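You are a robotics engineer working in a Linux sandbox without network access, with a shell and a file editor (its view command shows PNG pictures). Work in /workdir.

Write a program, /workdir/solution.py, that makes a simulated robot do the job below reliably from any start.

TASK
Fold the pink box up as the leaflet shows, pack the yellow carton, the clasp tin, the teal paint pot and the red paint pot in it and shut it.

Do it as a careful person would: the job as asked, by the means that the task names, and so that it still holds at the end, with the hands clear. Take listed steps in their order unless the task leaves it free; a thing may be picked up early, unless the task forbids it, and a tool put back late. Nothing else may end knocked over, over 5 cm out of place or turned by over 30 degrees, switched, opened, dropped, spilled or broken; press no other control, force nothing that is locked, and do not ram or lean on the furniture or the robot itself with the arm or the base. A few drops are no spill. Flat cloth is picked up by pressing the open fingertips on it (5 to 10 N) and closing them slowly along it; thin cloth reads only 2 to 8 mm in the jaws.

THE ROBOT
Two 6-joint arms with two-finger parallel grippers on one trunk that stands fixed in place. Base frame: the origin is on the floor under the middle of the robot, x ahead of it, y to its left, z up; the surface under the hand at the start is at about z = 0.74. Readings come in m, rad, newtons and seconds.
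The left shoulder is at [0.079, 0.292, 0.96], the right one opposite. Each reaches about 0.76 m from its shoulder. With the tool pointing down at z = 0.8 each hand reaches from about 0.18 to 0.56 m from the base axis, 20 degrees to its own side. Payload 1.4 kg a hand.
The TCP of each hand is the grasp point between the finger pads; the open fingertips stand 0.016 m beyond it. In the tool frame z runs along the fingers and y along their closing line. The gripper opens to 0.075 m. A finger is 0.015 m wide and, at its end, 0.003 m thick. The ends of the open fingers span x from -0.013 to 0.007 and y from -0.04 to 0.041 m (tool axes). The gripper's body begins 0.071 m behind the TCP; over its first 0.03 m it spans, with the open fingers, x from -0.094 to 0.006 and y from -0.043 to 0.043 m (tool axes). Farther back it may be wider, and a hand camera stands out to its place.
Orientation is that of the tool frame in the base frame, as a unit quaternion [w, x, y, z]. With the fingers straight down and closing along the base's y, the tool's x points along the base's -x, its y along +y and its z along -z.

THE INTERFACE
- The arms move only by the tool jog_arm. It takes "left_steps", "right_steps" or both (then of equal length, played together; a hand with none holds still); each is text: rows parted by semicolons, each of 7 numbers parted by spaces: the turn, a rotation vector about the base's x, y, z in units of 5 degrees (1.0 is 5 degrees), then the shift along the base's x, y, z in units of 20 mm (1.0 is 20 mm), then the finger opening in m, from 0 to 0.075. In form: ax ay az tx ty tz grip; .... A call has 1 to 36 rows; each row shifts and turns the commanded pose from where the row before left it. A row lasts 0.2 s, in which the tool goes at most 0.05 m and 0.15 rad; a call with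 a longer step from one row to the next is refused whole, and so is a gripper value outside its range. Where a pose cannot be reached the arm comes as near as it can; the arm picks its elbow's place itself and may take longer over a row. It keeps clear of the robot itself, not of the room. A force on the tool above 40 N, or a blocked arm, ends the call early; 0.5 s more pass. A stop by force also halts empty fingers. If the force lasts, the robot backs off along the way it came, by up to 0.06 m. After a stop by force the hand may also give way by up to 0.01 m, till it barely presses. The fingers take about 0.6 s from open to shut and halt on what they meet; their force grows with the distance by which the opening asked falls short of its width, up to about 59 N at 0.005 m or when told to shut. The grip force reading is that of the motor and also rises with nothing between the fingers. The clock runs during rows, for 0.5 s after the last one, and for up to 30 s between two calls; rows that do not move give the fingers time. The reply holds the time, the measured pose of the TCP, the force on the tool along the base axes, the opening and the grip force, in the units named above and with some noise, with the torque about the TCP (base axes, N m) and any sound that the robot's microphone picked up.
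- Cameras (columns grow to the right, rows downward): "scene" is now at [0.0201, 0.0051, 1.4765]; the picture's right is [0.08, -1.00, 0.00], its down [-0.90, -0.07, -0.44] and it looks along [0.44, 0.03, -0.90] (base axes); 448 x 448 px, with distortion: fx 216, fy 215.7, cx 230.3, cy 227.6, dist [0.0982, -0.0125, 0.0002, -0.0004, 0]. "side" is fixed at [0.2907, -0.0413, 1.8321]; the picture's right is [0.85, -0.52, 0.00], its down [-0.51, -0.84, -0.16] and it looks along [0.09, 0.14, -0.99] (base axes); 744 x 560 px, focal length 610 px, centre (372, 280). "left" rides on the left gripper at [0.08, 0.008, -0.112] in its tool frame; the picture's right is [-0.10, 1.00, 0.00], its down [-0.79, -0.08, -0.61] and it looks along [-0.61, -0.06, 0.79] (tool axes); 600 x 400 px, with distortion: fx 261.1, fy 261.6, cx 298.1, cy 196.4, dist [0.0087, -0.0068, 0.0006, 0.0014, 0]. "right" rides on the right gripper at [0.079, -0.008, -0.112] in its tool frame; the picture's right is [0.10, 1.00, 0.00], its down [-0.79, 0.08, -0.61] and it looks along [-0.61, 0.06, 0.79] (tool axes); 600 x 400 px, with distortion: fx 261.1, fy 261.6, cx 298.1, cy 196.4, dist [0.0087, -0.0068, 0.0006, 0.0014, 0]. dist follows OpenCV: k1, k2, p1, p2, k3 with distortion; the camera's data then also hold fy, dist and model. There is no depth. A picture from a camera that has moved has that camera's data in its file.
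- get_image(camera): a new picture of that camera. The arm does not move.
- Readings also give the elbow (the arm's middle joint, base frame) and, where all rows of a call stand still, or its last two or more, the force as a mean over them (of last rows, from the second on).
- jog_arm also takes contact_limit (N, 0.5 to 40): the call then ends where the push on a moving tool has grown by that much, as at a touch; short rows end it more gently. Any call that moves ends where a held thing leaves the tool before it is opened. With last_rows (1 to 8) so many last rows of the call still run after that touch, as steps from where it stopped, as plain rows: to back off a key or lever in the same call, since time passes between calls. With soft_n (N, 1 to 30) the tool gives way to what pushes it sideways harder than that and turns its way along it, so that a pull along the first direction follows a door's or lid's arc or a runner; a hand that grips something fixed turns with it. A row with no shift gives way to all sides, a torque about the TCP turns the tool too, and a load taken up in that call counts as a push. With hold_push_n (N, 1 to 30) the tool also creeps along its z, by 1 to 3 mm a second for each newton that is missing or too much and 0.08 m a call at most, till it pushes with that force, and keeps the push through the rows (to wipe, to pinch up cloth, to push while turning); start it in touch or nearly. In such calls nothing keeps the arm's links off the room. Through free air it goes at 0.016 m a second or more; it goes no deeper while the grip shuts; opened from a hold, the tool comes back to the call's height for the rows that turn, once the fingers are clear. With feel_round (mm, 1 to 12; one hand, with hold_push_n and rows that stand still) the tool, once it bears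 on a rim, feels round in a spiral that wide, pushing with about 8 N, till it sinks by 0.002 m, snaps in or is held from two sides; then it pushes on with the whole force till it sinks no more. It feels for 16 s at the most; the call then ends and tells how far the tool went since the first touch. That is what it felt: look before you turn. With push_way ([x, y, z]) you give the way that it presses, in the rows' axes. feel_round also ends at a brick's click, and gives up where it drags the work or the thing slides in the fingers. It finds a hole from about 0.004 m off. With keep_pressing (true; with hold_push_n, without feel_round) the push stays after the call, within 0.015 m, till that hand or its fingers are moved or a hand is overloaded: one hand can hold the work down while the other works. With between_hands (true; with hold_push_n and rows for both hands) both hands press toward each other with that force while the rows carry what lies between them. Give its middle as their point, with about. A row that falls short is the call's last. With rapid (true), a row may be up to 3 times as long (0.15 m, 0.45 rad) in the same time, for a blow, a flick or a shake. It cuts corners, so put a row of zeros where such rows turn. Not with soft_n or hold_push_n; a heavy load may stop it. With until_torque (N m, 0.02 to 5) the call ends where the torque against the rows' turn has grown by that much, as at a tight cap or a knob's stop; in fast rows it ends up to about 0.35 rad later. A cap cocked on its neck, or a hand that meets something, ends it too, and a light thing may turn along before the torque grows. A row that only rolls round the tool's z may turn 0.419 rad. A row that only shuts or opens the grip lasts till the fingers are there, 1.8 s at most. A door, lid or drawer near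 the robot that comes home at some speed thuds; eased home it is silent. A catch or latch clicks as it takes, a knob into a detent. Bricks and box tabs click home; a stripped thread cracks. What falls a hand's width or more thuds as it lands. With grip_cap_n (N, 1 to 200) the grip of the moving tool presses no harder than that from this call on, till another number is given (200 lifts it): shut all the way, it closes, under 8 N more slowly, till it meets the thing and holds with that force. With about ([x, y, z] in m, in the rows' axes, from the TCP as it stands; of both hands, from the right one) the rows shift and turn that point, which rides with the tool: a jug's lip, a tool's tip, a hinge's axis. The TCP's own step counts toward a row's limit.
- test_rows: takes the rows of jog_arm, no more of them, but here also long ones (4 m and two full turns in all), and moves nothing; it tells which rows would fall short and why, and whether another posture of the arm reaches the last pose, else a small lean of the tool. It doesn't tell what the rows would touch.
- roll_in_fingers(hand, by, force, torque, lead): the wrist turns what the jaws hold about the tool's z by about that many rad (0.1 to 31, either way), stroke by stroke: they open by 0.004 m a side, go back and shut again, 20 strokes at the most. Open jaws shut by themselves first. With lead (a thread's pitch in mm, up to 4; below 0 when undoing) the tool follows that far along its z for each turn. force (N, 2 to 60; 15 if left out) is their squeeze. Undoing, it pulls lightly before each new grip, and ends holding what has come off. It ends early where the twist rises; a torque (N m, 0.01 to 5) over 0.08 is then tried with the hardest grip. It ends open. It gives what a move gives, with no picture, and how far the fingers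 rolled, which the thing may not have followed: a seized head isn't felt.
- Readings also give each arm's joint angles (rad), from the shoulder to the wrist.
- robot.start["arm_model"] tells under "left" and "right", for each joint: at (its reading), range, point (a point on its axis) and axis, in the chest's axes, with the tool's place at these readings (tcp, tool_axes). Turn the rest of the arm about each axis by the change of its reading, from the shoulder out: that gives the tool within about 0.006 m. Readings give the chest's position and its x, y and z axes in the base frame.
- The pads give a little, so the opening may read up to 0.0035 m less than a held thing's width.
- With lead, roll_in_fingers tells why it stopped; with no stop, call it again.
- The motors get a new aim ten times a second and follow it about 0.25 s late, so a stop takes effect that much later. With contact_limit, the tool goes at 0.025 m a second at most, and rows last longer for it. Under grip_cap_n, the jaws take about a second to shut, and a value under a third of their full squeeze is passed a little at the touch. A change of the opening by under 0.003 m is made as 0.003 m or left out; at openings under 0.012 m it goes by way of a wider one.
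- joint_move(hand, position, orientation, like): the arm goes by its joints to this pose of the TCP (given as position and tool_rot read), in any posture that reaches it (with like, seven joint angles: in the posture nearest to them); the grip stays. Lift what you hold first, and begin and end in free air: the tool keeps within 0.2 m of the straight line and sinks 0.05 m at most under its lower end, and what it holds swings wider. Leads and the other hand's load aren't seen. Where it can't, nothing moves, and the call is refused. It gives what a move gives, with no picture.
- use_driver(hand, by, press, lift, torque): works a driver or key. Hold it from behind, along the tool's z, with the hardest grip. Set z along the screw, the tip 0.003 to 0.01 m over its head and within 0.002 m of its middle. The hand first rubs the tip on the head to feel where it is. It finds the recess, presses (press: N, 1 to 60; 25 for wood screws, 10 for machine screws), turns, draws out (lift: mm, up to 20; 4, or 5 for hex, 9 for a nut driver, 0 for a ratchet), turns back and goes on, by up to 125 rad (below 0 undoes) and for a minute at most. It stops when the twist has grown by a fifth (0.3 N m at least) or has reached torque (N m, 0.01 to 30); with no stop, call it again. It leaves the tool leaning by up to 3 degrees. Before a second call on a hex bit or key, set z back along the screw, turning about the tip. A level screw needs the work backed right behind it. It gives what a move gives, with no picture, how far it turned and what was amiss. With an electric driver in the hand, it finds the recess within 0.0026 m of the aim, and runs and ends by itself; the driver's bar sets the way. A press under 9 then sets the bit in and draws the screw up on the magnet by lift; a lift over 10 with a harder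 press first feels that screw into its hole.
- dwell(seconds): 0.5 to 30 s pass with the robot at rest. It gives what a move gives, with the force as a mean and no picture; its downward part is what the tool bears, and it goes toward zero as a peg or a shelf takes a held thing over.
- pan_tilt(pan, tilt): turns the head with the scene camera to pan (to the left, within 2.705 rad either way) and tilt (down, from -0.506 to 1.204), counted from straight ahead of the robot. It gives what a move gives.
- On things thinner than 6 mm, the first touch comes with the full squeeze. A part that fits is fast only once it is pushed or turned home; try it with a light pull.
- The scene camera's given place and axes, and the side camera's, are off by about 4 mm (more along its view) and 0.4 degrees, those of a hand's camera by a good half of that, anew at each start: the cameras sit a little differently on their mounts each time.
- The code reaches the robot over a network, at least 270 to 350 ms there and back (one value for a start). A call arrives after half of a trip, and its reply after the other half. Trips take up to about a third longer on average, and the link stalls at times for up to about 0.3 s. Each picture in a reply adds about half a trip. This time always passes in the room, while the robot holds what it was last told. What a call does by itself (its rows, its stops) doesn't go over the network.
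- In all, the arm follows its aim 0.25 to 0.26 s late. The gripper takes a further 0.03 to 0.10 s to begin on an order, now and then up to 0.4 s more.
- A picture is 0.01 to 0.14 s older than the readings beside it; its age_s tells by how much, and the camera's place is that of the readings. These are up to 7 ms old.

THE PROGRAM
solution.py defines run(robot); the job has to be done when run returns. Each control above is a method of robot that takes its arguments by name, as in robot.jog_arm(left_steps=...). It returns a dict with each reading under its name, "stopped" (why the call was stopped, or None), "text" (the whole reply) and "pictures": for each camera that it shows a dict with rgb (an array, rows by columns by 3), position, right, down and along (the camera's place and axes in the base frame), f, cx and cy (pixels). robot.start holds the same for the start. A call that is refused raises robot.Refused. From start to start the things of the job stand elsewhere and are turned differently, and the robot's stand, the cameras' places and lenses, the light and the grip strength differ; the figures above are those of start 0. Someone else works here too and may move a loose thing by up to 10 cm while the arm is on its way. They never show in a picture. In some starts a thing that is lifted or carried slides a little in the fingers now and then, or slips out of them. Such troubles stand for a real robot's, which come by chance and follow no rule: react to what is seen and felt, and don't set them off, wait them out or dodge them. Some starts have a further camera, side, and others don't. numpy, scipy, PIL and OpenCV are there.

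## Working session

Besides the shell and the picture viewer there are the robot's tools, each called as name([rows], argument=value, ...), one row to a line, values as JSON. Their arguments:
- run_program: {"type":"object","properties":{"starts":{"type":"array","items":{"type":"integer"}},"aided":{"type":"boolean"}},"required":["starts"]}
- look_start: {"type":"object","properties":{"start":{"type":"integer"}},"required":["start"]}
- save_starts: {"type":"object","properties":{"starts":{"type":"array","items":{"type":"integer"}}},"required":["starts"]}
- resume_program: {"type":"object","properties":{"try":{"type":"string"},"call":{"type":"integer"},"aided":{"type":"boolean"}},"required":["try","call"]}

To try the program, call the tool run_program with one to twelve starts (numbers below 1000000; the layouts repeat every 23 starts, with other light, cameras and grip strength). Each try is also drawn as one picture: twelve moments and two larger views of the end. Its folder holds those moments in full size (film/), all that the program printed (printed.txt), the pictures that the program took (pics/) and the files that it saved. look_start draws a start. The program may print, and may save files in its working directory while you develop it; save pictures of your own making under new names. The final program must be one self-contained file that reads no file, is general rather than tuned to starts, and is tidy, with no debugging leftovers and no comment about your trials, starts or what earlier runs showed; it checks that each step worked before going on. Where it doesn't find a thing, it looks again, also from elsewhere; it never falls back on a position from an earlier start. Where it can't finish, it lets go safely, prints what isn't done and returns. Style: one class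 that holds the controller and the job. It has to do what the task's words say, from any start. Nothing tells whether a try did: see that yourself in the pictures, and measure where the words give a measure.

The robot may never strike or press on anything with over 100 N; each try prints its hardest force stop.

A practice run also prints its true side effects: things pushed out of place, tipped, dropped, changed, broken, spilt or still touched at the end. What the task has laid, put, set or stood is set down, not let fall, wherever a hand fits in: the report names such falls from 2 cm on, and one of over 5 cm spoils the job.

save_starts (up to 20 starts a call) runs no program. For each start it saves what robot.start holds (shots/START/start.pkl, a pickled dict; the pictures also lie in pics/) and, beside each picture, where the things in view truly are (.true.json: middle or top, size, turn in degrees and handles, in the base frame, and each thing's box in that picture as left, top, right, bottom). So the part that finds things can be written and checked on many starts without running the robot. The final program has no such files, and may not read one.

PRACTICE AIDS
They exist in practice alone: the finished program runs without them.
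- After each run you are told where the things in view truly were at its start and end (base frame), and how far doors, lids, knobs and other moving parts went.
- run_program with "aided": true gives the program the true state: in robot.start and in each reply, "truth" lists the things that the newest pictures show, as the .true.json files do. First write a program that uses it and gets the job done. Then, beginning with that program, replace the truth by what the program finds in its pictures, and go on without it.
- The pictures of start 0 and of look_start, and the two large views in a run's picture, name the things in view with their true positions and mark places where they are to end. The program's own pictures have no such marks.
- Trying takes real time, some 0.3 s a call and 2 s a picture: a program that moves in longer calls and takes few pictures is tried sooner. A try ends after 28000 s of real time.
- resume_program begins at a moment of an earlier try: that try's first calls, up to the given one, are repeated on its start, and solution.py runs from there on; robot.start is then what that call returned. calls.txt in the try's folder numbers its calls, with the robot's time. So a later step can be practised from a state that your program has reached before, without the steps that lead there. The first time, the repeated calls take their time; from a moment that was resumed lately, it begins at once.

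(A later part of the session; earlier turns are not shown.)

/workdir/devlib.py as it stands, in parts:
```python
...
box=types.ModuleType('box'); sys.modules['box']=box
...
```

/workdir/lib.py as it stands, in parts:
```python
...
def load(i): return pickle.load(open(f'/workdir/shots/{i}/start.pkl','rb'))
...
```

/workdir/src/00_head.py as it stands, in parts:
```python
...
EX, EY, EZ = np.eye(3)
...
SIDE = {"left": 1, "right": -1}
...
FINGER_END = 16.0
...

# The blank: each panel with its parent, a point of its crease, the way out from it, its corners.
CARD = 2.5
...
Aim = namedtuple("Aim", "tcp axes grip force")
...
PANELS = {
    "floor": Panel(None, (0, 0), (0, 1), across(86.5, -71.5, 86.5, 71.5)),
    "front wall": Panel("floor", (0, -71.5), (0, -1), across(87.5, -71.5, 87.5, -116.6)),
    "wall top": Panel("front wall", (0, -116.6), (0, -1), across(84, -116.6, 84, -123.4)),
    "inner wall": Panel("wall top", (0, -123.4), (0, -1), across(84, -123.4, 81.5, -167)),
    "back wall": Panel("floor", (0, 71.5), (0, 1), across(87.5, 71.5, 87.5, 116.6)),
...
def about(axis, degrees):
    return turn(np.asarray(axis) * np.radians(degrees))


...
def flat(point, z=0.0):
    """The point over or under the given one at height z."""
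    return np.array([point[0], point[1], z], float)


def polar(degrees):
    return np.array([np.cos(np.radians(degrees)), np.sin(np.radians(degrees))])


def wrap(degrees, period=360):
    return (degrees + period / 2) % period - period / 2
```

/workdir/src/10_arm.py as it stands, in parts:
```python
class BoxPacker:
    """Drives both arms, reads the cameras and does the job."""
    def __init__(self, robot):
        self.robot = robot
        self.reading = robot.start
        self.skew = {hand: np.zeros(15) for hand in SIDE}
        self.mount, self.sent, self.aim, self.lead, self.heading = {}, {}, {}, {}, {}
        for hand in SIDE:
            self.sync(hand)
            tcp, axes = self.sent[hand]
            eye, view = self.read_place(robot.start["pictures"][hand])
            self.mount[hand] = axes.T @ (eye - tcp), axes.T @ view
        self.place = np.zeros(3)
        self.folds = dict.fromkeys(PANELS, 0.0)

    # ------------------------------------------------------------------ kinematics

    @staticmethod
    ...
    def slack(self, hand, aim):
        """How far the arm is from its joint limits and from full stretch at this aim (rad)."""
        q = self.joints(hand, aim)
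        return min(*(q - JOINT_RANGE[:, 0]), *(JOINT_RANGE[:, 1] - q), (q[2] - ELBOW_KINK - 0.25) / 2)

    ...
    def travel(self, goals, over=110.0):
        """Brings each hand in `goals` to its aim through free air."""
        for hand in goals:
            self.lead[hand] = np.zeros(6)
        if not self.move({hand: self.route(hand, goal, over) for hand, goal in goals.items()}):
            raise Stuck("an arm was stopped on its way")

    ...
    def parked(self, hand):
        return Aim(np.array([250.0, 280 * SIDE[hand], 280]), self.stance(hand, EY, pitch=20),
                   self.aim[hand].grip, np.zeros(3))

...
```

```bash
cd /workdir && cat src/30_fold.py
```

```text
    # ------------------------------------------------------------------ working on the card

    def look(self, hand, u, v, folds=None, height=150.0, place=(8, 3), reaches=(20, 12, 8, 5, 3, 3)):
        """Looks at the box from over one of its points, and updates its place and the given folds."""
        point = self.spot(u, v)
        pitch = np.clip((point[0] - 400) / 6, 0, 35)
        axes = self.stance(hand, EY, pitch=pitch)
        tcp = flat(point, height) - EX * (2.2 * pitch)
        self.travel({hand: Aim(flat((max(tcp[0], 270), tcp[1]), height), axes, 0.0, np.zeros(3))})
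        _, self.place, self.folds, _, agree = self.fit(self.shoot(hand), place=place, folds=folds, reaches=reaches)
        return agree

    def press(self, spots, force, others=None):
        """Sets each hand's shut fingertips on its point, with its tool axes, and bears down.

        Hands in `others` go to their aims meanwhile.
        """
        goals = {hand: self.tip_at(point + 10 * EZ, axes) for hand, (point, axes) in spots.items()}
        self.travel({**goals, **(others or {})})
        self.settle(*goals, *(others or {}), within=1.5)
        self.move({hand: [self.tip_at(point, axes), self.tip_at(point, axes), self.tip_at(point, axes, force=-force * EZ)]
                   for hand, (point, axes) in spots.items()}, speed=40)

    def let_go(self, *hands, rise=60.0):
        self.move({hand: [self.shifted(hand, 0 * EZ), self.shifted(hand, 8 * EZ), self.shifted(hand, rise * EZ)]
                   for hand in hands})

    def slide(self, goal, pivot=0.0):
        """One stroke that draws the flat blank towards a place, with a fingertip of each hand on it."""
        swing = wrap(goal[2] - self.place[2])
        start = self.spot(0, pivot)
        end = flat(goal) + about(EZ, goal[2]) @ EY * pivot

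        def spot(hand, part):
            arm = about(EZ, swing * (part - 0.5)) @ EY * 100 * SIDE[hand]
            return start + part * (end - start) + arm + CARD * EZ, self.stance(hand, EY, 10 * SIDE[hand], 10)

        def drawing(hand, part):
            heading = unit(spot(hand, part + 0.01)[0] - spot(hand, part)[0])
            return self.tip_at(*spot(hand, part), force=12 * (0.5 * heading - EZ))

        self.press({hand: spot(hand, 0) for hand in SIDE}, 12)
        self.move({hand: [drawing(hand, part) for part in np.linspace(0, 1, 11)] for hand in SIDE}, speed=60)
        self.show(*SIDE, tag="slid")
        self.let_go(*SIDE)
        self.place = np.array(goal, float)

    def crease(self, name):
        """Middle of the crease of a panel whose parent lies flat, and the way out from it."""
        panel = PANELS[name]
        return self.spot(*panel.crease, CARD / 2), self.way(*panel.out)

    def on_arc(self, name, radius, angle):
        """The point of a panel's underside at a distance from its crease, and the way it folds there."""
        middle, out = self.crease(name)
        cos, sin = polar(angle)
        normal = EZ * cos - out * sin
        return middle + radius * (out * cos + EZ * sin) - CARD / 2 * normal, normal

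    def pitch_for(self, point):
        """How far forward a hand has to point to work at a place."""
        return float(np.clip((point[0] - 440) / 4, 0, 35))

    def prebend(self, hand, name, span, raised=False, top=50):
        """Starts a crease: one hand holds the panel down, the other lifts the card by its far edge.

        An edge that lies flat is held by friction alone, so it is first lifted just a little. After
        that it stays off the table, and the finger gets under it.
        """
        middle, out = self.crease(name)
        lifter, pitch = OTHER[hand], self.pitch_for(middle)

        def lifting(angle, back=0.0, push=0.0, down=0.0, tilt=4.0):
            cos, sin = polar(angle)
            along = EZ * sin - out * cos
            return self.tip_at(middle + (span + back) * along - 0.5 * EZ, self.stance(lifter, -out, tilt, pitch),
                               75, -out, -push * along - down * EZ)

        def carrying(angle):
            return lifting(angle, np.interp(angle, (5, 45), (0, -14)), np.interp(angle, (5, 25), (5, 2)),
                           tilt=np.interp(angle, (0, 15), (12, 30)))

        ready = lifting(0, 6)._replace(tcp=lifting(0, 6).tcp + 8 * EZ)
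        self.press({hand: (middle + 13 * out + CARD / 2 * EZ, self.stance(hand, out, 15, pitch))}, 28, {lifter: ready})
        for _ in range(0 if raised else 4):
            self.go(lifter, lifting(0, 6), lifting(0, 6, 0, 8), lifting(0, 2, 4, 8), lifting(0, 0, 8, 8),
                    lifting(0, 0, 11.5, 8), lifting(0, 0, 10.5, 4),
                    *(lifting(angle, 0, 10.5) for angle in (0.5, 1, 3, 7, 12, 17, 22)), speed=28)
            held = np.linalg.norm(self.tip(lifter, -out) - middle) > span - 15
            self.show(lifter, tag=f"22 {held} {np.linalg.norm(self.tip(lifter, -out) - middle) - span:.1f}", finger=-out)
            self.go(lifter, *(lifting(angle, 0, 7) for angle in (16, 10, 6, 3) if held),
                    lifting(3 if held else 20, 12), ready, speed=100)
            if held:
                break
        self.go(lifter, lifting(0, 6, tilt=10), lifting(0, 6, 0, 5, 10), lifting(0, 2, 4, 5, 10), lifting(0, 0, 7, 4, 10),
                *(carrying(angle) for angle in (1, 3, 6, 10, 15)), speed=50)
        self.show(lifter, tag="15", finger=-out)
        self.go(lifter, *(carrying(angle) for angle in np.linspace(20, top, 7)), speed=80)
        self.show(hand, lifter, tag="top", finger=-out)
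        self.go(lifter, *(carrying(angle) for angle in np.linspace(top - 5, 14, 6)), speed=150)
        self.move({hand: [self.shifted(hand, 0 * EZ), self.shifted(hand, 30 * EZ)],
                   lifter: [*(lifting(angle, -5, 1, tilt=30) for angle in (10, 6, 3)), lifting(2, 14, tilt=30)]}, speed=100)

    def bend(self, hand, name, length, rest, goal, force=4.5):
        """Folds a panel from the angle at which it rests to `goal`, with a finger from underneath."""
        middle, out = self.crease(name)
        axes = self.stance(hand, out, 42, self.pitch_for(middle))

        def pushing(radius, angle, push=force):
            point, normal = self.on_arc(name, radius, angle)
            return self.tip_at(flat(point, max(point[2], 3)), axes, 30, out, push * normal)

        if rest < 25:
            start = pushing(length + 10, 0, 0)
            self.travel({hand: start._replace(tcp=start.tcp + 5 * EZ)})
            self.settle(hand, within=1.5)
            self.go(hand, start, pushing(length - 9, 0, 0)._replace(force=-2 * out - EZ), speed=30)
            self.show(hand, tag="under", finger=out)
            self.go(hand, *(pushing(length - 10, angle, force * 0.7) for angle in range(10, 71, 10)), speed=40)
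            self.show(hand, tag="70", finger=out)
            self.go(hand, pushing(length - 8, 45, 0), pushing(length - 2, 20, 0), pushing(length + 4, 10, 0), speed=60)
            rest = 30
        else:
            self.travel({hand: pushing(length + 10, max(rest - 50, 10), 0)})
        radius = length - 16
        self.go(hand, pushing(radius, max(rest - 40, 10), 0),
                *(pushing(radius, angle) for angle in np.arange(goal, rest - 5, -12)[::-1]), speed=40)
        self.show(hand, tag="goal", finger=out)
        for _ in range(2):
            offset = self.tip(hand, out) - middle
            reached = np.degrees(np.arctan2(offset[2], offset @ out) + CARD / 2 / np.linalg.norm(offset))
            print("reached", reached)
            if reached > goal - 3:
                break
            self.settle(hand)
            self.show(hand, tag="more", finger=out)
        self.go(hand, *(pushing(radius + 4, angle, 0) for angle in np.arange(goal - 15, 0.66 * (goal - 23) - 15, -15)),
                speed=60)

    def fold_ear(self, hand, end):
        """Sweeps an ear round with one finger and pinches it against its side wall.

        The fingertip starts low and far out on the ear, or the side wall would lean in and jam it.
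        """
        side = SIDE[hand]
        inward = self.way(side, 0)

        def finger(a, b, tilt, pitch, roll, grip, push=(0, 0), z=24):
            axes = about(EZ, side * roll) @ self.stance(hand, -inward, tilt, pitch)
            point = self.spot(side * (a - 86.5), end * (68.2 + b), z)
            return self.tip_at(point, axes, grip, inward, self.way(side * push[0], end * push[1]))

        if end < 0:
            sweep = [finger(-28, 52, 25, 0, 0, 0), finger(-8, 52, 25, 0, 10, 0), finger(16, 48, 25, 0, 40, 0, (1, 0)),
                     finger(36, 34, 20, 3, 45, 20, (0.5, -1)), finger(44, 14, 5, 10, 15, 64, (0, -1.5), 26),
                     finger(36, -6, 0, 10, 0, 58, (-0.5, -1.5), 26), finger(26, -14, 0, 10, 0, 36, (-1, -1))]
            pinch = finger(17, -16, 0, 10, 0, 21)
        else:
            sweep = [finger(-28, 42, 30, 0, 0, 0), finger(-6, 42, 30, 0, 0, 0), finger(16, 40, 30, 0, 0, 0, (1, 0)),
                     finger(32, 26, 25, 0, 0, 20, (0.5, -1)), finger(37, 4, 8, 0, 0, 60, (0, -1.5)),
                     finger(32, -16, 0, 0, 0, 54, (-0.5, -1.5)), finger(26, -25, 0, 0, 0, 36, (-1, -1))]
            pinch = finger(17, -27, 0, 0, 0, 21)
        self.travel({hand: sweep[0]}, over=85)
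        self.settle(hand, within=1.5)
        for aim in sweep[1:]:
            self.go(hand, aim, speed=60)
            self.show(hand, tag="sweep", finger=inward)
        self.go(hand, pinch, pinch, pinch, speed=30)
        self.show(hand, tag="pinch", finger=inward)
        back = [aim._replace(force=np.zeros(3)) for aim in sweep[:3:-1]]
        self.go(hand, *back, back[-1]._replace(tcp=back[-1].tcp + 45 * EZ), speed=80)
        self.show(hand, tag="off", finger=inward)

    def grasp_side(self, hand, v=20.0):
        """Takes the side wall on the hand's own side between the fingers."""
        side = SIDE[hand]
        aim = self.tip_at(self.spot(-86.5 * side, v, 14), self.stance(hand, self.way(side, 0)), 44)
        self.travel({hand: aim})
        self.settle(hand, within=1.5)
        self.go(hand, aim._replace(grip=0), grip_cap_n=30)
        self.show(hand, tag="grasp")
        return aim._replace(grip=0)

    def carry(self, hand, goal):
        """Draws the box that the hand holds over the table to another place."""
        aim, change = self.shifted(hand, 0 * EZ), np.array(goal) - self.place
        change[2] = wrap(change[2])
        aims = []
        for part in np.linspace(0.1, 1, 10):
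            swing = about(EZ, part * change[2])
            aims.append(aim._replace(tcp=flat(self.place + part * change) + swing @ (aim.tcp - flat(self.place)),
                                     axes=swing @ aim.axes))
        self.go(hand, *aims, speed=80)
        self.settle(hand, within=1.5)
        self.place = self.place + change
        self.show(hand, tag="carried")

    def at_front(self, hand, v, z, tilt, grip=0.0, force=(0, 0)):
        """The aim of the hand that works the front wall, by its finger on the lid's side."""
        back = self.way(0, 1)
        upright = np.column_stack([self.way(-SIDE[hand], 0), SIDE[hand] * back, -EZ])
        axes = about(self.way(1, 0), tilt) @ about(back, -15 * SIDE[hand]) @ upright
        point = self.spot(-SIDE[hand] * np.interp(v, (-150, -60), (22, 38)), v, z)
        return self.tip_at(point, axes, grip, back, self.way(0, *force))

    def fold_front(self, hand):
        """Raises the front wall and rolls the inner wall over the ears till its tabs snap in.

        The other hand holds a side wall. It lifts the box first, so that a finger gets under the edge.
        """
        holder, back = OTHER[hand], self.way(0, 1)
        hold, finger = self.aim[holder], partial(self.at_front, hand)

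        def raising(angle):
            cos, sin = polar(angle)
            radius = np.interp(angle, (5, 25, 80), (92, 84, 79))
            return finger(-74 - radius * cos, 1 + radius * sin, np.interp(angle, (5, 40), (30, 38)),
                          np.interp(angle, (40, 80), (0, 34)), (2.5, 1.5 * cos))

        self.travel({hand: finger(-179, 12, 30)})
        self.settle(hand, within=1.5)
        self.go(holder, hold._replace(tcp=hold.tcp + 55 * EZ), speed=60)
        self.show(holder, hand, tag="lifted", finger=back)
        self.go(hand, finger(-176, 8, 30), finger(-165, 8, 30, 0, (2, 0)), speed=30)
        self.show(holder, hand, tag="under", finger=back)
        self.move({hand: [raising(angle) for angle in np.linspace(7, 22, 9)],
                   holder: [hold._replace(tcp=hold.tcp + rise * EZ) for rise in np.linspace(48, 0, 8)]
                   + [hold._replace(force=-15 * EZ)]}, speed=60)
        self.show(holder, hand, tag="down", finger=back)
        for angle in 35, 50, 65, 80, 92:
            self.go(hand, raising(angle), speed=60)
        for step in [(-54, 81, 38, 38, (4, -2)), (-38, 70, 38, 44, (4, -4)), (-32, 52, 33, 50, (4, -6)),
                     (-35, 32, 20, 41, (4, -9)), (-42, 16, 6, 30, (4, -10)), (-43, 6, 0, 28, (3, -6)),
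                     (-43, 6, 0, 28, (3, 0))]:
            self.go(hand, finger(*step), speed=50) or self.go(hand, finger(*step), speed=50)
        self.show(hand, tag="rolled", finger=back)
        self.latch(hand)

    def latch(self, hand):
        """Squeezes the double wall, then eases the grip and slides down it, which draws the tabs in."""
        finger, self.clicks = partial(self.at_front, hand), 0
        for squeeze in 7, 10, 5:
            for aim in finger(-50, 10, 0, 20, (2, 0)), finger(-60, 15, 0):
                self.go(hand, aim, speed=40, grip_cap_n=200) or self.go(hand, aim, speed=40)
            self.go(hand, finger(-60, 15, 0), grip_cap_n=squeeze)
            self.show(hand, tag="eased")
            self.go(hand, finger(-60, 11, 0, 0, (0, -1.7 * squeeze)), speed=10)
            self.show(hand, tag="down")
            if self.clicks >= 2:
                break
        self.go(hand, finger(-60, 12, 0), finger(-38, 12, 0, 56), grip_cap_n=200)

    def tip_tray(self, hand, angle):
        """Tips the held tray over its back edge, so that the table starts the back wall's crease."""
        hold, edge = self.shifted(hand, 0 * EZ), self.spot(0, 71.5)

        def tipped(by):
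            swing = about(self.way(1, 0), -by)
            return hold._replace(tcp=edge + swing @ (hold.tcp - edge), axes=swing @ hold.axes, force=-by / 12 * EZ)

        print("slack", self.slack(hand, tipped(angle)))
        self.go(hand, hold, grip_cap_n=200)
        for by in 15, 30, angle:
            self.go(hand, tipped(by - 8), tipped(by), speed=40)
            self.show(hand, tag=f"tipped {by}")
        self.go(hand, *map(tipped, np.linspace(angle, 0, 7)), speed=60)
        self.show(hand, tag="back")

    def release(self, hand):
        """Lets go of a wall and rises from it."""
        self.go(hand, self.shifted(hand, 0 * EZ))
        self.go(hand, self.shifted(hand, 0 * EZ, grip=44), grip_cap_n=200)
        self.go(hand, self.shifted(hand, 70 * EZ))

    def on_lid(self, u, v, wall, lid=0.0):
        """A point of the lid's inner face when the back wall and the lid are folded this far."""
        axes, shift = (part[list(PANELS).index("lid")]
                       for part in self.frames(self.place, {**self.folds, "back wall": wall, "lid": lid}))
        return shift + axes @ (u, v, CARD / 2)

    def fold_lid_part(self, hand, name, goal, stand):
        """Folds a wing or the flap: a finger goes under the hovering lid, which the other hand then holds down."""
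        holder, (middle, out) = OTHER[hand], self.crease(name)
        axes, hover = self.stance(hand, out, 42, self.pitch_for(middle)), self.folds["back wall"]
        holding = self.stance(holder, -out, 20, 10 + self.pitch_for(middle))

        def pushing(angle, push=0.0, radius=27.0):
            point, normal = self.on_arc(name, radius, angle)
            return self.tip_at(flat(point, max(point[2], 3)), axes, np.interp(angle, (20, 70), (70, 26)), out, push * normal)

        def pressing(wall, force=0.0):
            return self.tip_at(self.on_lid(*stand, wall), holding, force=-force * EZ)

        self.travel({hand: pushing(0, radius=66), holder: pressing(hover + 10)})
        self.settle(hand, holder, within=1.5)
        self.go(hand, pushing(0, radius=29), speed=80)
        self.show(hand, tag="under", finger=out)
        self.go(holder, *map(pressing, np.linspace(hover, 0, 4)), pressing(0, 22), speed=40)
        self.show(holder, tag="pressed")
        self.go(hand, *(pushing(angle, 2 + angle / 25) for angle in np.arange(goal, 10, -15)[::-1]), speed=40)
        self.show(hand, tag="goal", finger=out)
        for force in (14, 20, 26) if goal == 180 else ():
            self.go(hand, pushing(goal, force))
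            self.show(hand, tag=f"{force}", finger=out)
        if name == "left wing":
            self.robot.dwell(seconds=15)
        self.go(hand, *(pushing(angle, radius=30) for angle in np.arange(goal - 15, goal / 2 - 25, -15)), speed=60)
        self.go(holder, pressing(0), pressing(hover / 2), pressing(hover + 5), speed=80)
        self.let_go(*SIDE)
        self.folds[name] = goal / 2
        self.show(tag="rest")

    def shut(self, hand):
        """Shuts the lid.

        One hand swings it over and then straddles its back corner, holding it down and backing the
        box. The other steadies the tray meanwhile, then bends the springy flap in behind the front wall.
        """
        guide, back = OTHER[hand], self.way(0, 1)

        def pushing(wall, lid, along, force=1.5, lean=42.0, grip=0.0):
            cos, sin = polar(wall + lid)
            normal = self.way(0, -sin, cos)
            point = self.on_lid(0, 116.6 + along, wall, lid) - (CARD + 1) * normal
            return self.tip_at(flat(point, max(point[2], 5)), self.stance(hand, back, lean, 12), grip, -back, force * normal)

        def straddling(lean, force=4.0):
            return self.tip_at(self.spot(0, 72, 14), self.stance(hand, back, lean, 12), 75, back, -force * EZ)

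        def guiding(v, z, push=0.0):
            return self.tip_at(self.spot(0, v, z), self.stance(guide, -back, 55, 10), 30, -back, push * back)

        self.press({guide: (self.spot(0, -66, 48), self.stance(guide, -back, 55, 10))}, 10, {hand: pushing(0, 0, 175, 0)})
        self.show(guide, tag="held")
        self.go(hand, pushing(0, 0, 128, 0), pushing(22, 3, 126), pushing(36, 7, 124), pushing(55, 11, 122),
                pushing(72, 11, 120), pushing(90, 11, 118), pushing(90, 30, 112), pushing(90, 45, 100, 2, 35),
                pushing(90, 56, 80, 2, 25), pushing(90, 63, 56, 3, 20), speed=80)
        self.show(hand, tag="153")
        self.go(hand, pushing(90, 63, 54, 3, 20, 75), pushing(90, 64, 54, 3, 35, 75), straddling(48), speed=60)
        self.settle(hand, within=1.5)
        self.show(hand, tag="straddle", finger=back)
        self.go(guide, self.shifted(guide, 0 * EZ), guiding(-100, 62)._replace(grip=0), guiding(-112, 80), guiding(-98, 96), speed=60)
        self.settle(guide, within=1.5)
        self.show(guide, tag="ready", finger=-back)
        for step in (-82, 86, 1), (-68, 74, 4), (-54, 68, 6):
            self.go(guide, guiding(*step), speed=30)
            self.show(guide, tag="flap", finger=-back)
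        for lean, step in (44, (-54, 59, 6)), (39, (-55, 50, 6)), (33, (-66, 52, 2)), (30, (-100, 62)):
            self.move({hand: [straddling(lean, 6)], guide: [guiding(*step)]}, speed=15)
            self.show(guide, tag="tuck", finger=-back)
        self.press({guide: (self.spot(0, -45, 47.6), self.stance(guide, -back, 30, 10))}, 8)
        self.show(guide, tag="pressed")
```

```bash
cd /workdir && cat devlib.py; cat solution.py; cat t_ears.py
```

```text
"""development wrapper: builds box.py from src/, counts calls, prints truth, saves/restores state"""
import glob,pickle,os,sys,numpy as np,cv2,time,importlib.util
from PIL import Image
np.set_printoptions(precision=1,suppress=True,linewidth=220)
SRC=''.join(open(f).read() for f in sorted(glob.glob('/workdir/src/*.py')))
import types,linecache
box=types.ModuleType('box'); sys.modules['box']=box
linecache.cache['box.py']=(len(SRC),None,SRC.splitlines(True),'box.py')
exec(compile(SRC,'box.py','exec'),box.__dict__)
from box import *
AB={'left side':'LS','right side':'RS','left front ear':'LFE','right front ear':'RFE','left back ear':'LBE','right back ear':'RBE','front wall':'FW','wall top':'WT','inner wall':'IW','back wall':'BW','lid':'LID','left wing':'LW','right wing':'RW','flap':'FL'}
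class Proxy:
    def __init__(s,robot): s.r=robot; s.start=robot.start; s.n=0; s.T={}; s.Refused=robot.Refused; s.note(robot.start); s.t=robot.start['t']; s.said=None
    def note(s,r):
        t=r.get('truth') or []
        s.fresh=t['things'] if isinstance(t,dict) else t
        for x in s.fresh: s.T[x['name'].replace('pink box ','').replace('lid wing','wing').replace('lid flap','flap')]=x
    def __getattr__(s,k):
        def f(**kw):
            r=getattr(s.r,k)(**kw); s.n+=1; s.note(r); s.t=r.get('t',s.t); s.last=r
            ex=[l for l in r['text'].split('\n') if l and not l.startswith(('t:','left_','right_','chest','head','left joints','right joints','stops so far'))]
            if ex and k!='get_image': print('   >> #%d'%s.n,' | '.join(ex)[:260])
            return r
        return f
class Dev(BoxPacker):
    def __init__(s,robot):
        p=Proxy(robot); s.log=[]; s.said={}; s.clicks=0
        if robot.start['t']>0.5:
            q=np.r_[robot.start['left_joint angles'],robot.start['right_joint angles']]
            fs=glob.glob('/workdir/states/%d_*.pkl'%round(robot.start['t']))+glob.glob('/workdir/states/%d_*.pkl'%(round(robot.start['t'])-1))
            d,f=min((np.abs(pickle.load(open(f,'rb'))['q']-q).max()-1e-12*os.path.getmtime(f),f) for f in fs)
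            st=pickle.load(open(f,'rb')); s.__dict__.update(st['d']); p.n=st['n']; p.T={**st['T'],**p.T}; p.start=dict(robot.start,pictures=st['pics'])
            s.robot=p; s.reading=robot.start; print('resumed',st['name'],'#',p.n,'dq %.4f'%d)
        else: super().__init__(p)
    def mark(s,name):
        s.said={}
        s.reading=s.robot.dwell(seconds=0.5)
        d={k:v for k,v in s.__dict__.items() if k not in('robot','reading','log','said')}
        pics={k:dict(v,rgb=np.broadcast_to(np.uint8(0),v['rgb'].shape)) for k,v in s.robot.start['pictures'].items()}
        pickle.dump(dict(d=d,n=s.robot.n,name=name,T=s.robot.T,pics=pics,q=np.r_[s.reading['left_joint angles'],s.reading['right_joint angles']]),open('/workdir/states/%d_%d.pkl'%(round(s.reading['t']),time.time_ns()),'wb'))
        print('== MARK',name,'call',s.robot.n,'t%.0f'%s.robot.t,s.tr())
    def tr(s):
        now={x['name'] for x in s.robot.fresh}; T=s.robot.T
        o=' '.join('%s=%.0f'%(a,T[k]['now']) for k,a in AB.items() if k in T and T[k]['name'] in now and abs(T[k]['now']-s.said.get(k,0))>1.5)
        s.said.update({k:T[k]['now'] for k in AB if k in T and abs(T[k]['now']-s.said.get(k,0))>1.5})
        b=T.get('pink box')
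        return o+(' | %.0f %.0f %.0f y%.0f t%s'%(*np.array(b['centre'])*1e3-ORIGIN,b['yaw'],b['tilt']) if b and 'pink box' in now else '')
    def move(s,paths,**k):
        ok=super().move(paths,**k)
        for h in paths: s.log.append((h,s.joints(h,s.aim[h]),s.inverse(h,*s.sent[h]),s.angles(h),s.heading[h].copy(),s.aim[h].force,s.lead[h].copy(),s.reading[h+'_contact_force']))
        pickle.dump(s.log,open('moves.pkl','wb'))
        return ok
    def loc(s,p): return about(EZ,-s.place[2])@(p-flat(s.place))
    def show(s,*hands,tag='',finger=None):
        o=[]
        for h in hands:
            o.append('%s tip %s err %s F %s w%.0f'%(h[0],s.loc(s.tip(h,finger)),about(EZ,-s.place[2])@(s.true_pose(h)[0]-s.aim[h].tcp),np.round(about(EZ,-s.place[2])@s.reading[h+'_contact_force']).astype(int),s.opening(h)))
        print('#%d %s'%(s.robot.n,tag),*o,s.tr())
    def draw(s,picture,place,folds):
        im=picture['rgb'].copy(); _,_,px,_,lone=s.edges(picture,s.frames(place,folds))
        for u,l in zip(px,lone): cv2.circle(im,tuple(int(round(v)) for v in u),1,(0,200,0) if l else (0,0,255),-1)
        return im
    def shoot(s,camera):
        p=super().shoot(camera); s.last_pic=None
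        pickle.dump(dict(pic={k:v for k,v in p.items() if k!='smooth'},place=s.place,folds=s.folds,T=s.robot.T,fresh=[x['name'] for x in s.robot.fresh],cam=camera,aim=s.aim),open('shot_%03d.pkl'%s.robot.n,'wb'))
        return p
def loadshot(f):
    d=pickle.load(open(f,'rb')); d['pic']['smooth']=cv2.GaussianBlur(d['pic']['rgb'].astype(np.float32),(0,0),0.7); return d
def bare():
    b=Dev.__new__(Dev); b.place=np.zeros(3); b.folds=dict.fromkeys(PANELS,0.0); return b
def sheet(ims,cols=3,out='/workdir/v/m.png',scale=1):
    ims=[cv2.resize(i,(600,int(i.shape[0]*600/i.shape[1]))) if i.shape[1]!=600 else i for i in ims]; h=max(i.shape[0] for i in ims)
    ims=[np.pad(i,((0,h-i.shape[0]),(0,0),(0,0))) for i in ims]; ims+=[ims[0]*0]*(-len(ims)%cols)
    im=np.vstack([np.hstack(ims[i:i+cols]) for i in range(0,len(ims),cols)])
    Image.fromarray(cv2.resize(im,None,fx=scale,fy=scale,interpolation=cv2.INTER_AREA)).save(out)
def relocate(d,name,hand,to):
    """dev only: move an item by truth"""
    t=d.robot.T[name]; p=np.array(t['centre'])*1e3-ORIGIN; h=t['size'][2]*1e3; w=t['size'][1]*1e3
    base=np.array([60,300*SIDE[hand],0]); rad=unit(flat(p-base)); pitch=np.clip((np.linalg.norm(flat(p-base))-440)/5,0,38)
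    out=about(EZ,t['yaw'])@EY if 'carton' in name else np.cross(EZ,rad)
    R=d.stance(hand,out,0,pitch); a=d.tip_at(flat(p,5),R,min(75,w+24))
    if pitch>5: a=a._replace(tcp=flat(p,max(h/2,17)))
    d.travel({hand:a._replace(tcp=a.tcp+30*EZ)}); d.settle(hand,within=2); d.go(hand,a,speed=80)
    g=a._replace(grip=0); d.go(hand,g,grip_cap_n=15); w2=d.opening(hand)
    to=flat(to,a.tcp[2]); b=g._replace(tcp=to+1*EZ,axes=d.stance(hand,EY,0,pitch))
    d.travel({hand:b._replace(tcp=to+12*EZ)},over=80); d.go(hand,b,speed=40); d.go(hand,b._replace(grip=min(75,w+20)),grip_cap_n=200); d.let_go(hand)
    print(name,'w %.1f'%w2,'->',d.robot.T[name]['centre'],d.robot.T[name]['tilt'])
def lk(d,hand,u,v,folds,**k):
    n=d.look(hand,u,v,folds,**k); print('look',n,d.place,{AB[k]:round(d.folds[k]) for k in folds},'T:',d.tr())
P0=np.array([[104,7,-145],[105,-20,-146],[82,-20,-133],[-2,15,-59],[3,-53,-62],[3,53,-62],[-88,52,-87],[-94,-55,-80],[6,-59,-114],[6,59,-114],[-69,47,-148],[-94,-55,-120],[0,0,0]],float)
def margin(aim,hand='right'):
    P=P0.copy(); P[4:10,1]+=np.sign(P[4:10,1])*aim.grip/75*17
    if hand=='left': P[:,1]*=-1
    W=aim.tcp+(P+(0,0,16))@aim.axes.T
    return (W[:,0]-157+np.clip(W[:,2]-124,0,None)*3).min()
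def state(pat):
    st=pickle.load(open(sorted(glob.glob('/workdir/states/%s_*.pkl'%pat))[-1],'rb')); b=bare(); b.__dict__.update(st['d']); return b
import sys; sys.path.insert(0,'/workdir')
from devlib import *
def run(robot):
    d=Dev(robot)
    d.shut('right')
    d.let_go('right'); d.show(tag='right off')
    d.let_go('left'); d.show(tag='left off')
    d.park('left','right'); d.mark('closed'); d.robot.dwell(seconds=20); d.mark('later')
import sys; sys.path.insert(0,'/workdir')
from devlib import *
def run(robot):
    d=Dev(robot)
    for h in ('right','left'):
        o=OTHER[h]; s=SIDE[h]
        d.travel({h:d.tip_at(d.spot(-s*150,-100,90),d.stance(h,EY),60)})
        d.press({o:(d.spot(35*s,0,CARD),d.stance(o,d.way(s,0),15))},15)
        d.fold_ear(h,-1)
        d.fold_ear(h,1)
        d.let_go(o,rise=90); d.show()
    d.park('left'); lk(d,'right',0,0,{'left side':10,'right side':10})
    d.mark('ears')
```

View /workdir/start0/pics/000_scene.png

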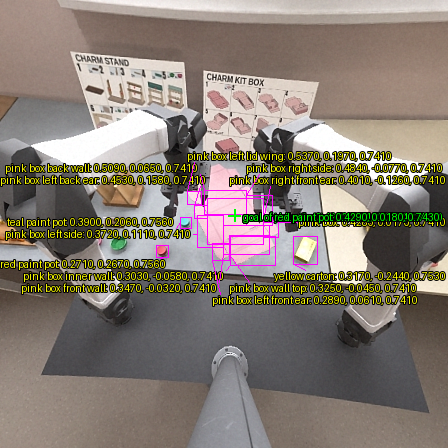

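View /workdir/start0/pics/000_side.png

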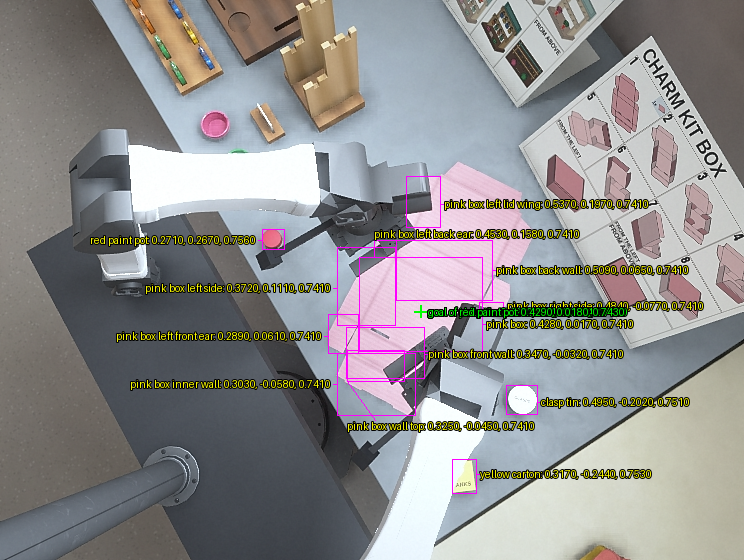

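```bash
cd /workdir && ls shots/0 shots/0/pics; cat shots/0/pics/000_scene.true.json | head -c 3500; ls runs | tr '\n' ' '; cat mont.py
```

```text
shots/0:
pics
start.pkl

shots/0/pics:
000_left.json
000_left.png
000_left.true.json
000_right.json
000_right.png
000_right.true.json
000_scene.json
000_scene.png
000_scene.true.json
000_side.json
000_side.png
000_side.true.json
{"time_s": 0.0, "things": [{"name": "pink box", "centre": [0.428, 0.017, 0.741], "size": [0.173, 0.143, 0.003], "yaw": -59.0, "tilt": 0, "foot_top_z": [0.74, 0.743], "box": [207, 198, 263, 244]}, {"name": "yellow carton", "centre": [0.317, -0.244, 0.753], "size": [0.085, 0.048, 0.026], "yaw": -25.0, "tilt": 0, "foot_top_z": [0.74, 0.766], "box": [293, 236, 317, 264]}, {"name": "pink box inside", "top": [0.429, 0.018, 0.743], "size": [0.146, 0.106], "yaw": -59.0}, {"name": "clasp tin", "centre": [0.495, -0.202, 0.751], "size": [0.05, 0.05, 0.022], "yaw": -50.0, "tilt": 0, "foot_top_z": [0.74, 0.762]}, {"name": "teal paint pot", "centre": [0.39, 0.206, 0.756], "size": [0.034, 0.034, 0.032], "yaw": -142.0, "tilt": 0, "foot_top_z": [0.74, 0.772], "box": [180, 217, 191, 228]}, {"name": "red paint pot", "centre": [0.271, 0.267, 0.756], "size": [0.034, 0.034, 0.032], "yaw": 106.0, "tilt": 0, "foot_top_z": [0.74, 0.772], "box": [156, 245, 168, 257]}, {"name": "pink box left side", "centre": [0.372, 0.111, 0.741], "moves": "turns", "axis": [0.86, 0.51, 0.0], "pivot": [0.384, 0.091, 0.741], "now": 0.0, "shut_open": [90.0, 0.0], "box": [197, 215, 223, 247]}, {"name": "pink box inner wall", "centre": [0.303, -0.058, 0.741], "handles": [[0.291, -0.065, 0.741]], "moves": "turns", "axis": [-0.51, 0.86, 0.0], "pivot": [0.322, -0.046, 0.741], "now": 0.0, "shut_open": [90.0, 0.0], "box": [230, 236, 275, 265]}, {"name":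 "pink box wall top", "centre": [0.325, -0.045, 0.741], "moves": "turns", "axis": [-0.51, 0.86, 0.0], "pivot": [0.328, -0.043, 0.741], "now": -0.0, "shut_open": [90.0, 0.0], "box": [229, 235, 269, 254]}, {"name": "pink box front wall", "centre": [0.347, -0.032, 0.741], "moves": "turns", "axis": [-0.51, 0.86, 0.0], "pivot": [0.366, -0.02, 0.741], "now": -0.0, "shut_open": [90.0, 0.0], "box": [223, 225, 269, 254]}, {"name": "pink box right front ear", "centre": [0.401, -0.126, 0.741], "handles": [[0.379, -0.134, 0.741]], "moves": "turns", "axis": [-0.51, 0.86, 0.0], "pivot": [0.426, -0.112, 0.741], "now": -0.0, "shut_open": [90.0, 0.0], "box": [263, 220, 278, 237]}, {"name": "pink box left back ear", "centre": [0.453, 0.158, 0.741], "handles": [[0.474, 0.16, 0.741]], "moves": "turns", "axis": [0.51, -0.86, 0.0], "pivot": [0.43, 0.146, 0.741], "now": 0.0, "shut_open": [90.0, 0.0], "box": [194, 205, 207, 218]}, {"name": "pink box left front ear", "centre": [0.289, 0.061, 0.741], "handles": [[0.275, 0.042, 0.741]], "moves": "turns", "axis": [-0.51, 0.86, 0.0], "pivot": [0.313, 0.076, 0.741], "now": -0.0, "shut_open": [90.0, 0.0], "box": [212, 243, 229, 260]}, {"name": "pink box right side", "centre": [0.484, -0.077, 0.741], "moves": "turns", "axis": [-0.86, -0.51, 0.0], "pivot": [0.472, -0.058, 0.741], "now": 0.0, "shut_open": [90.0, 0.0], "box": [246, 195, 272, 225]}, {"name": "pink box back wall", "centre": [0.509, 0.065, 0.741], "moves": "turns", "axis": [0.51, -0.86, 0.0], "pivot": [0.489, 0.053, 0.741], "now": -0.0, "shut_open": [90.0, 0.0], "box": [204, 190, 246, 214]}, {"name": "pink box left lid wing", "centre": [0.537, 0.197, 0.741], "handles": [[0.54, 0.213, 0.741]], "moves": "turns", "axis": [0.86, 0.51, 0.0], "pivot": [0.543, 0.181, 0.741], "now": 0.0, "shut_open":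 [90.0, 0.0], "box": [187, 191, 201, 204]}]}003_start1 004_start1 005_start1 006_start1 007_start1 008_start1 009_start1 010_start1 011_start1 012_start1 013_start1 014_start1 015_start1 016_start0 016_start1 016_start2 017_start1 017_start2 018_start1 019_start1 020_start1 021_start1 022_start1 023_start1 024_start1 025_start1 026_start1 027_start1 028_start1 029_start1 030_start1 031_start1 032_start1 033_start1 034_start1 035_start1 036_start1 037_start1 038_start1 039_start1 040_start1 041_start1 042_start1 043_start1 044_start1 045_start1 046_start1 import sys,glob,os
from PIL import Image,ImageDraw
def last(): return sorted(glob.glob('/workdir/runs/*'))[-1]
def mont(files,cols=3,w=600,out='/workdir/v/m.png',flip=True):
    ims=[]
    for f in files:
        im=Image.open(f).convert('RGB')
        if flip and ('left' in os.path.basename(f) or 'right' in os.path.basename(f)): im=im.rotate(180)
        im=im.resize((w,int(im.height*w/im.width)),Image.LANCZOS)
        ImageDraw.Draw(im).text((3,3),os.path.basename(f),fill=(255,255,0)); ims.append(im)
    rows=[ims[i:i+cols] for i in range(0,len(ims),cols)]
    W=Image.new('RGB',(cols*w,sum(max(i.height for i in r) for r in rows)));y=0
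    for r in rows:
        for k,i in enumerate(r): W.paste(i,(k*w,y))
        y+=max(i.height for i in r)
    W.save(out)
if __name__=='__main__':
    import argparse
    a=argparse.ArgumentParser();a.add_argument('-r',default=None);a.add_argument('-c',type=int,default=3);a.add_argument('-w',type=int,default=600);a.add_argument('-p',default='*');a.add_argument('-s',default=':');a.add_argument('-o',default='m');a=a.parse_args()
    r=glob.glob(f'/workdir/runs/{a.r}*')[0] if a.r else last()
    fs=[f for f in sorted(glob.glob(f'{r}/pics/{a.p}.png')) if not os.path.basename(f).startswith('000')]
    fs=eval(f'fs[{a.s}]'); print(r,len(fs)); mont(fs,a.c,a.w,f'/workdir/v/{a.o}.png')
```

```bash
cd /workdir && cat > t_layouts.py <<'EOF'
import json,glob,pickle,numpy as np,cv2
from devlib import *
def truth(s):
    T={}
    for f in glob.glob(f'shots/{s}/pics/*.true.json'):
        for x in json.load(open(f))['things']: T[x['name']]=x
    return T
if __name__=='__main__':
  for s in range(23):
    T=truth(s); o=f'{s:2d}'
    for k in ['pink box','yellow carton','clasp tin','teal paint pot','red paint pot']:
        o+=' | '+('%4.0f %4.0f %4.0f'%(T[k]['centre'][0]*1e3,T[k]['centre'][1]*1e3,T[k]['yaw']) if k in T else '      -       ')
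    st=pickle.load(open(f'shots/{s}/start.pkl','rb'))
    print(o, list(st['pictures']), [k for k in T if 'pink' not in k and k not in ['yellow carton','clasp tin','teal paint pot','red paint pot']])
EOF
python t_layouts.py
```

```text
 0 |  428   17  -59 |  317 -244  -25 |  495 -202  -50 |  390  206 -142 |  271  267  106 ['scene', 'right', 'left', 'side'] []
 1 |  461   35  -91 |  366 -161 -152 |  680 -177   92 |  405  264 -136 |  564  198  179 ['scene', 'right', 'left', 'side'] ['folded t-shirt', 'green clay dish']
 2 |  422 -108  -71 |  358 -302  151 |  526 -367 -172 |  354   64  128 |  516   96 -149 ['scene', 'right', 'left', 'side'] []
 3 |  363  109  -77 |  327 -183  -67 |  424  -80  -44 |  538  335 -155 |  379  368  161 ['scene', 'right', 'left', 'side'] ['stepped side panel']
 4 |  548  127   77 |  392 -309   87 |  321 -142 -121 |  286  299   28 |  439  -88  172 ['scene', 'right', 'left', 'side'] ['green clay dish']
 5 |  464   82 -109 |  500 -147  -98 |  609 -164 -147 |  469  329  139 |  483  265  140 ['scene', 'right', 'left', 'side'] ['folded t-shirt', 'green clay dish']
 6 |  420  -22 -106 |  284 -298  -34 |  523 -281  -56 |  553  125  108 |  290  164 -164 ['scene', 'right', 'left', 'side'] ['green cat key ring', 'price tag', 'blue bear key ring', 'green clay dish', 'stepped side panel', 'card holder']
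 7 |  454   56  -90 |  575 -137   44 |  394 -148  115 |  393  245   75 |  547  218 -141 ['scene', 'right', 'left', 'side'] []
 8 |  367  -72 -124 |  317 -326   88 |  401 -284 -143 |  264  167  110 |  439  219 -175 ['scene', 'right', 'left', 'side'] []
 9 |  443  -21  -63 |  352 -284  135 |  562 -253  146 |  478  301   -1 |  339  130   87 ['scene', 'right', 'left', 'side'] ['folded t-shirt']
10 |  364  107  -62 |  516 -107    5 |  355 -149    8 |  207  249   67 |  314  336  -92 ['scene', 'right', 'left', 'side'] []
11 |  401  -45  -85 |  390 -256  164 |  626 -236  -83 |  258  203   -8 |  453  166   67 ['scene', 'right', 'left', 'side'] []
12 |  491  -89  -29 |  289 -225    3 |  264 -104  -89 |  383  337  -53 |  405  197  -18 ['scene', 'right', 'left', 'side'] []
13 |  470   37 -124 |  498 -249  -66 |  342 -253 -171 |  502  291    9 |  559  239  113 ['scene', 'right', 'left', 'side'] ['green clay dish', 'price tag', 'green cat key ring', 'card holder', 'blue bear key ring', 'stepped side panel']
14 |  336   -3  -89 |  476 -227  140 |  259 -213   -5 |  408  180 -179 |  369  237 -120 ['scene', 'right', 'left', 'side'] []
15 |  356  110  -94 |  363 -108  -73 |  483  -98  139 |  345  351 -112 |  409  407  -28 ['scene', 'right', 'left', 'side'] ['folded t-shirt']
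16 |  513    8   89 |  270 -183  -33 |  379 -196 -104 |  504  249 -113 |  344  213  101 ['scene', 'right', 'left', 'side'] ['stepped side panel']
17 |  431  -88  -88 |  358 -269   17 |  630 -296  -49 |  507  136  -34 |  482  205  104 ['scene', 'right', 'left', 'side'] ['green cat key ring', 'green clay dish', 'blue bear key ring', 'price tag']
18 |  414  -18  -88 |  413 -213 -147 |  691 -198  -95 |  573  161  174 |  390  242 -135 ['scene', 'right', 'left', 'side'] ['folded t-shirt']
19 |  346   19  -67 |  330 -341  138 |  259 -200 -175 |  304  242   37 |  416  271   64 ['scene', 'right', 'left', 'side'] []
20 |  438  -89 -101 |  438 -274 -158 |  557 -315  -36 |  574  114  104 |  610   53  150 ['scene', 'right', 'left', 'side'] ['folded t-shirt', 'green clay dish']
21 |  360 -100  -54 |  644 -253   62 |  316 -311   44 |  260  159 -152 |  509  193   75 ['scene', 'right', 'left', 'side'] []
22 |  387  -64  -96 |  344 -337   98 |  594 -331 -149 |  314  225 -138 |  442  177  129 ['scene', 'right', 'left', 'side'] []
```

```bash
cd /workdir && ls runs/017_start1 runs/017_start1/pics | head -60; ls v | head -80; ls runs/016_start0/pics
```

```text
runs/017_start1:
cal.png
calls.txt
film
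film.png
moves.pkl
pics
printed.txt
shot_003.pkl
shot_005.pkl
shot_007.pkl
shot_009.pkl
shot_011.pkl
shot_013.pkl
shot_015.pkl
shot_017.pkl
shot_019.pkl
shot_022.pkl
shot_024.pkl
shot_026.pkl
shot_028.pkl
shot_030.pkl
shot_032.pkl
shot_034.pkl
shot_036.pkl
solution.py

runs/017_start1/pics:
000_left.json
000_left.png
000_right.json
000_right.png
000_scene.json
000_scene.png
000_side.json
000_side.png
003_scene.json
003_scene.png
005_left.json
005_left.png
008_left.json
008_left.png
011_left.json
011_left.png
013_left.json
013_left.png
016_left.json
016_left.png
018_left.json
018_left.png
021_left.json
021_left.png
023_left.json
023_left.png
027_right.json
027_right.png
030_right.json
030_right.png
032_right.json
032_right.png
a.png
b.png
c.png
cal0.pkl
cal0.png
cal1.pkl
cal1.png
cal2.pkl
cal2.png
m.png
o0.png
o1.png
000_left.json
000_left.png
000_right.json
000_right.png
000_scene.json
000_scene.png
000_side.json
000_side.png
003_scene.json
003_scene.png
004_side.json
004_side.png
006_left.json
006_left.png
009_left.json
009_left.png
011_left.json
011_left.png
014_left.json
014_left.png
016_left.json
016_left.png
018_left.json
018_left.png
021_left.json
021_left.png
023_left.json
023_left.png
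025_left.json
025_left.png
028_left.json
028_left.png
030_left.json
030_left.png
033_left.json
033_left.png
035_left.json
035_left.png
038_left.json
038_left.png
040_left.json
040_left.png
043_left.json
043_left.png
045_left.json
045_left.png
047_left.json
047_left.png
050_left.json
050_left.png
053_left.json
053_left.png
055_left.json
055_left.png
058_left.json
058_left.png
063_right.json
063_right.png
065_right.json
065_right.png
067_right.json
067_right.png
070_right.json
070_right.png
072_right.json
072_right.png
075_right.json
075_right.png
077_right.json
077_right.png
079_right.json
079_right.png
082_right.json
082_right.png
084_right.json
084_right.png
087_right.json
087_right.png
089_right.json
089_right.png
092_right.json
092_right.png
094_right.json
094_right.png
097_right.json
097_right.png
099_right.json
099_right.png
102_right.json
102_right.png
104_right.json
104_right.png
106_right.json
106_right.png
109_right.json
109_right.png
111_right.json
111_right.png
113_right.json
113_right.png
```

```bash
cd /workdir && python - <<'EOF'
import re
p='src/00_head.py'; s=open(p).read()
s=s.replace('''# The blank: each''','''# Corners of a gripper from the middle of its fingertips: x, y outside the finger, z (tool axes).
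GRIPPER = np.array([(7, 3, 0), (-13, 3, 0), (6, 12, -28), (-40, 12, -28), (6, 33, -62), (-94, 33, -80),
                    (6, 38, -114), (-94, 38, -120), (82, -10, -128), (105, -10, -146)])
TRUNK_FRONT, TRUNK_TOP = 157.0, 124.0

# The things to pack: the hand that takes each, its size, and its place and heading in the box.
Thing = namedtuple("Thing", "hand length width height slot")
THINGS = {
    "yellow carton": Thing("right", 85, 48, 26, (24, 22, 0)),
    "clasp tin": Thing("right", 50, 50, 22, (-47, 22, 0)),
    "teal paint pot": Thing("left", 34, 34, 32, (-32, -27, -90)),
    "red paint pot": Thing("left", 34, 34, 32, (32, -27, -90)),
}

# The blank: each''')
s=s.replace('''        self.folds = dict.fromkeys(PANELS, 0.0)
''','''        self.folds = dict.fromkeys(PANELS, 0.0)
        self.things = {}
        self.clicks = 0
''')
open(p,'w').write(s)
p='src/10_arm.py'; s=open(p).read()
s+='''
    def swing_aside(self):
        """Both hands from their parking places to where they hide nothing from the head camera."""
        aims = {}
        for hand, side in SIDE.items():
            swing, base = about(EZ, 45 * side), np.array([60.0, 300 * side, 0])
            aim = self.parked(hand)
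            aims[hand] = aim._replace(tcp=base + swing @ (aim.tcp - base), axes=swing @ aim.axes)
        self.travel(aims)
'''
open(p,'w').write(s)
open('src/40_things.py','w').write('''
    # ------------------------------------------------------------------ the things to pack

    @staticmethod
    def gripping(name, place, pitch, lift=0.0, spare=22.0):
        """The aim that takes a thing at a place (x, y, heading of the hand's camera from it)."""
        camera = flat(polar(place[2]))
        axes = about(np.cross(EZ, camera), pitch) @ np.column_stack([camera, np.cross(camera, EZ), -EZ])
        return Aim(flat(place, 15.5 + lift) - axes @ (-3, 0, 7), axes, THINGS[name].width + spare, np.zeros(3))

    @staticmethod
    def gap(name, place, points):
        """How far points are from the outline of a thing, seen from above."""
        thing = THINGS[name]
        local = np.abs((points[..., :2] - place[:2]) @ about(EZ, place[2])[:2, :2])
        if thing.length == thing.width:
            return np.linalg.norm(local, axis=-1) - thing.width / 2
        beyond = local - (thing.length / 2, thing.width / 2)
        return np.linalg.norm(beyond.clip(0), axis=-1) + beyond.max(-1).clip(None, 0)

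    def clearance(self, aim, but=None):
        """How far the gripper stays from the trunk and from the things on the table."""
        corners = GRIPPER + (0, aim.grip / 2, FINGER_END)
        points = aim.tcp + np.vstack([corners, corners * (1, -1, 1)]) @ aim.axes.T
        gaps = [points[:, 0] - TRUNK_FRONT + 3 * (points[:, 2] - TRUNK_TOP).clip(0)]
        gaps += [np.maximum(self.gap(name, place, points), points[:, 2] - THINGS[name].height)
                 for name, place in self.things.items() if name != but]
        return np.min(gaps)

    def best_grasp(self, name, place, pitches=(18, 26, 34, 42, 50)):
        """The heading and pitch in which a thing at this place is taken most easily, and how easily (1: well)."""
        thing = THINGS[name]
        home = np.degrees(np.arctan2(300 * SIDE[thing.hand] - place[1], 60 - place[0]))
        grasps = []
        for heading in place[2] + np.arange(0, 360, 15 if thing.length == thing.width else 180):
            for pitch in pitches:
                aims = [self.gripping(name, (*place[:2], heading), pitch, lift) for lift in (0, 60)]
                ease = min(1, min(self.slack(thing.hand, aim) for aim in aims) / 0.15, self.clearance(aims[0], name) / 15)
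                grasps.append((ease - pitch / 200 - abs(wrap(heading - home)) / 900, wrap(heading), pitch, ease))
        return max(grasps)[1:]
''')
EOF
cat > t_grasp.py <<'EOF'
from devlib import *
from t_layouts import truth
for s in range(23):
    b=BoxPacker(type('R',(),dict(start=pickle.load(open(f'shots/{s}/start.pkl','rb')))))
    T=truth(s); b.things={k:np.array([T[k]['centre'][0]*1e3,T[k]['centre'][1]*1e3,T[k]['yaw']]) for k in THINGS}
    print(s,*['| %4.0f %2d %.2f'%b.best_grasp(k,b.things[k]) for k in THINGS])
EOF
python t_grasp.py
```

```text
0 |  155 18 1.00 | -170 18 1.00 |  158 18 1.00 |  121 18 1.00
1 | -152 18 1.00 | -163 42 1.00 |  179 18 1.00 |  164 18 1.00
2 |  151 18 1.00 |  173 18 1.00 |  143 18 1.00 |  151 18 1.00
3 |  -67 18 1.00 | -149 18 1.00 | -170 18 1.00 | -169 18 1.00
4 |  -93 18 1.00 | -151 18 1.00 |  133 18 1.00 |  127 18 1.00
5 |  -98 18 1.00 | -162 26 1.00 | -176 18 0.98 | -160 18 1.00
6 |  146 18 -0.48 | -176 18 1.00 |  153 18 1.00 |  136 18 1.00
7 | -136 18 0.96 | -155 18 1.00 |  165 18 1.00 |  174 18 1.00
8 |   88 18 1.00 | -173 18 1.00 |  110 18 1.00 |  170 18 1.00
9 |  135 18 1.00 | -169 18 1.00 |  179 18 1.00 |  147 18 1.00
10 | -175 18 1.00 | -157 18 1.00 |   82 42 -0.31 | -152 18 1.00
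11 |  164 18 1.00 | -173 26 1.00 |  112 18 1.00 |  157 18 1.00
12 | -177 18 -0.94 | -104 18 1.00 | -173 18 1.00 |  162 18 1.00
13 |  114 18 1.00 | -171 18 1.00 |  174 18 1.00 |  173 18 1.00
14 |  140 18 1.00 | -110 18 1.00 |  166 18 1.00 |  150 18 1.00
15 |  -73 18 1.00 | -161 18 1.00 | -172 18 1.00 | -163 18 1.00
16 |  -33 18 -0.48 | -164 18 1.00 |  172 18 1.00 |  161 18 1.00
17 | -163 18 1.00 |  176 26 1.00 |  161 18 1.00 | -166 18 1.00
18 | -147 18 1.00 | -170 42 1.00 |  159 18 1.00 |  165 18 1.00
19 |  138 18 1.00 | -115 18 1.00 |  142 18 1.00 |  169 18 1.00
20 | -158 18 1.00 |  174 18 1.00 |  164 26 1.00 |  150 34 1.00
21 | -118 50 1.00 |  149 18 1.00 |  118 18 1.00 |  165 18 1.00
22 |   98 18 1.00 | -179 18 1.00 |  147 18 1.00 |  159 18 1.00
```

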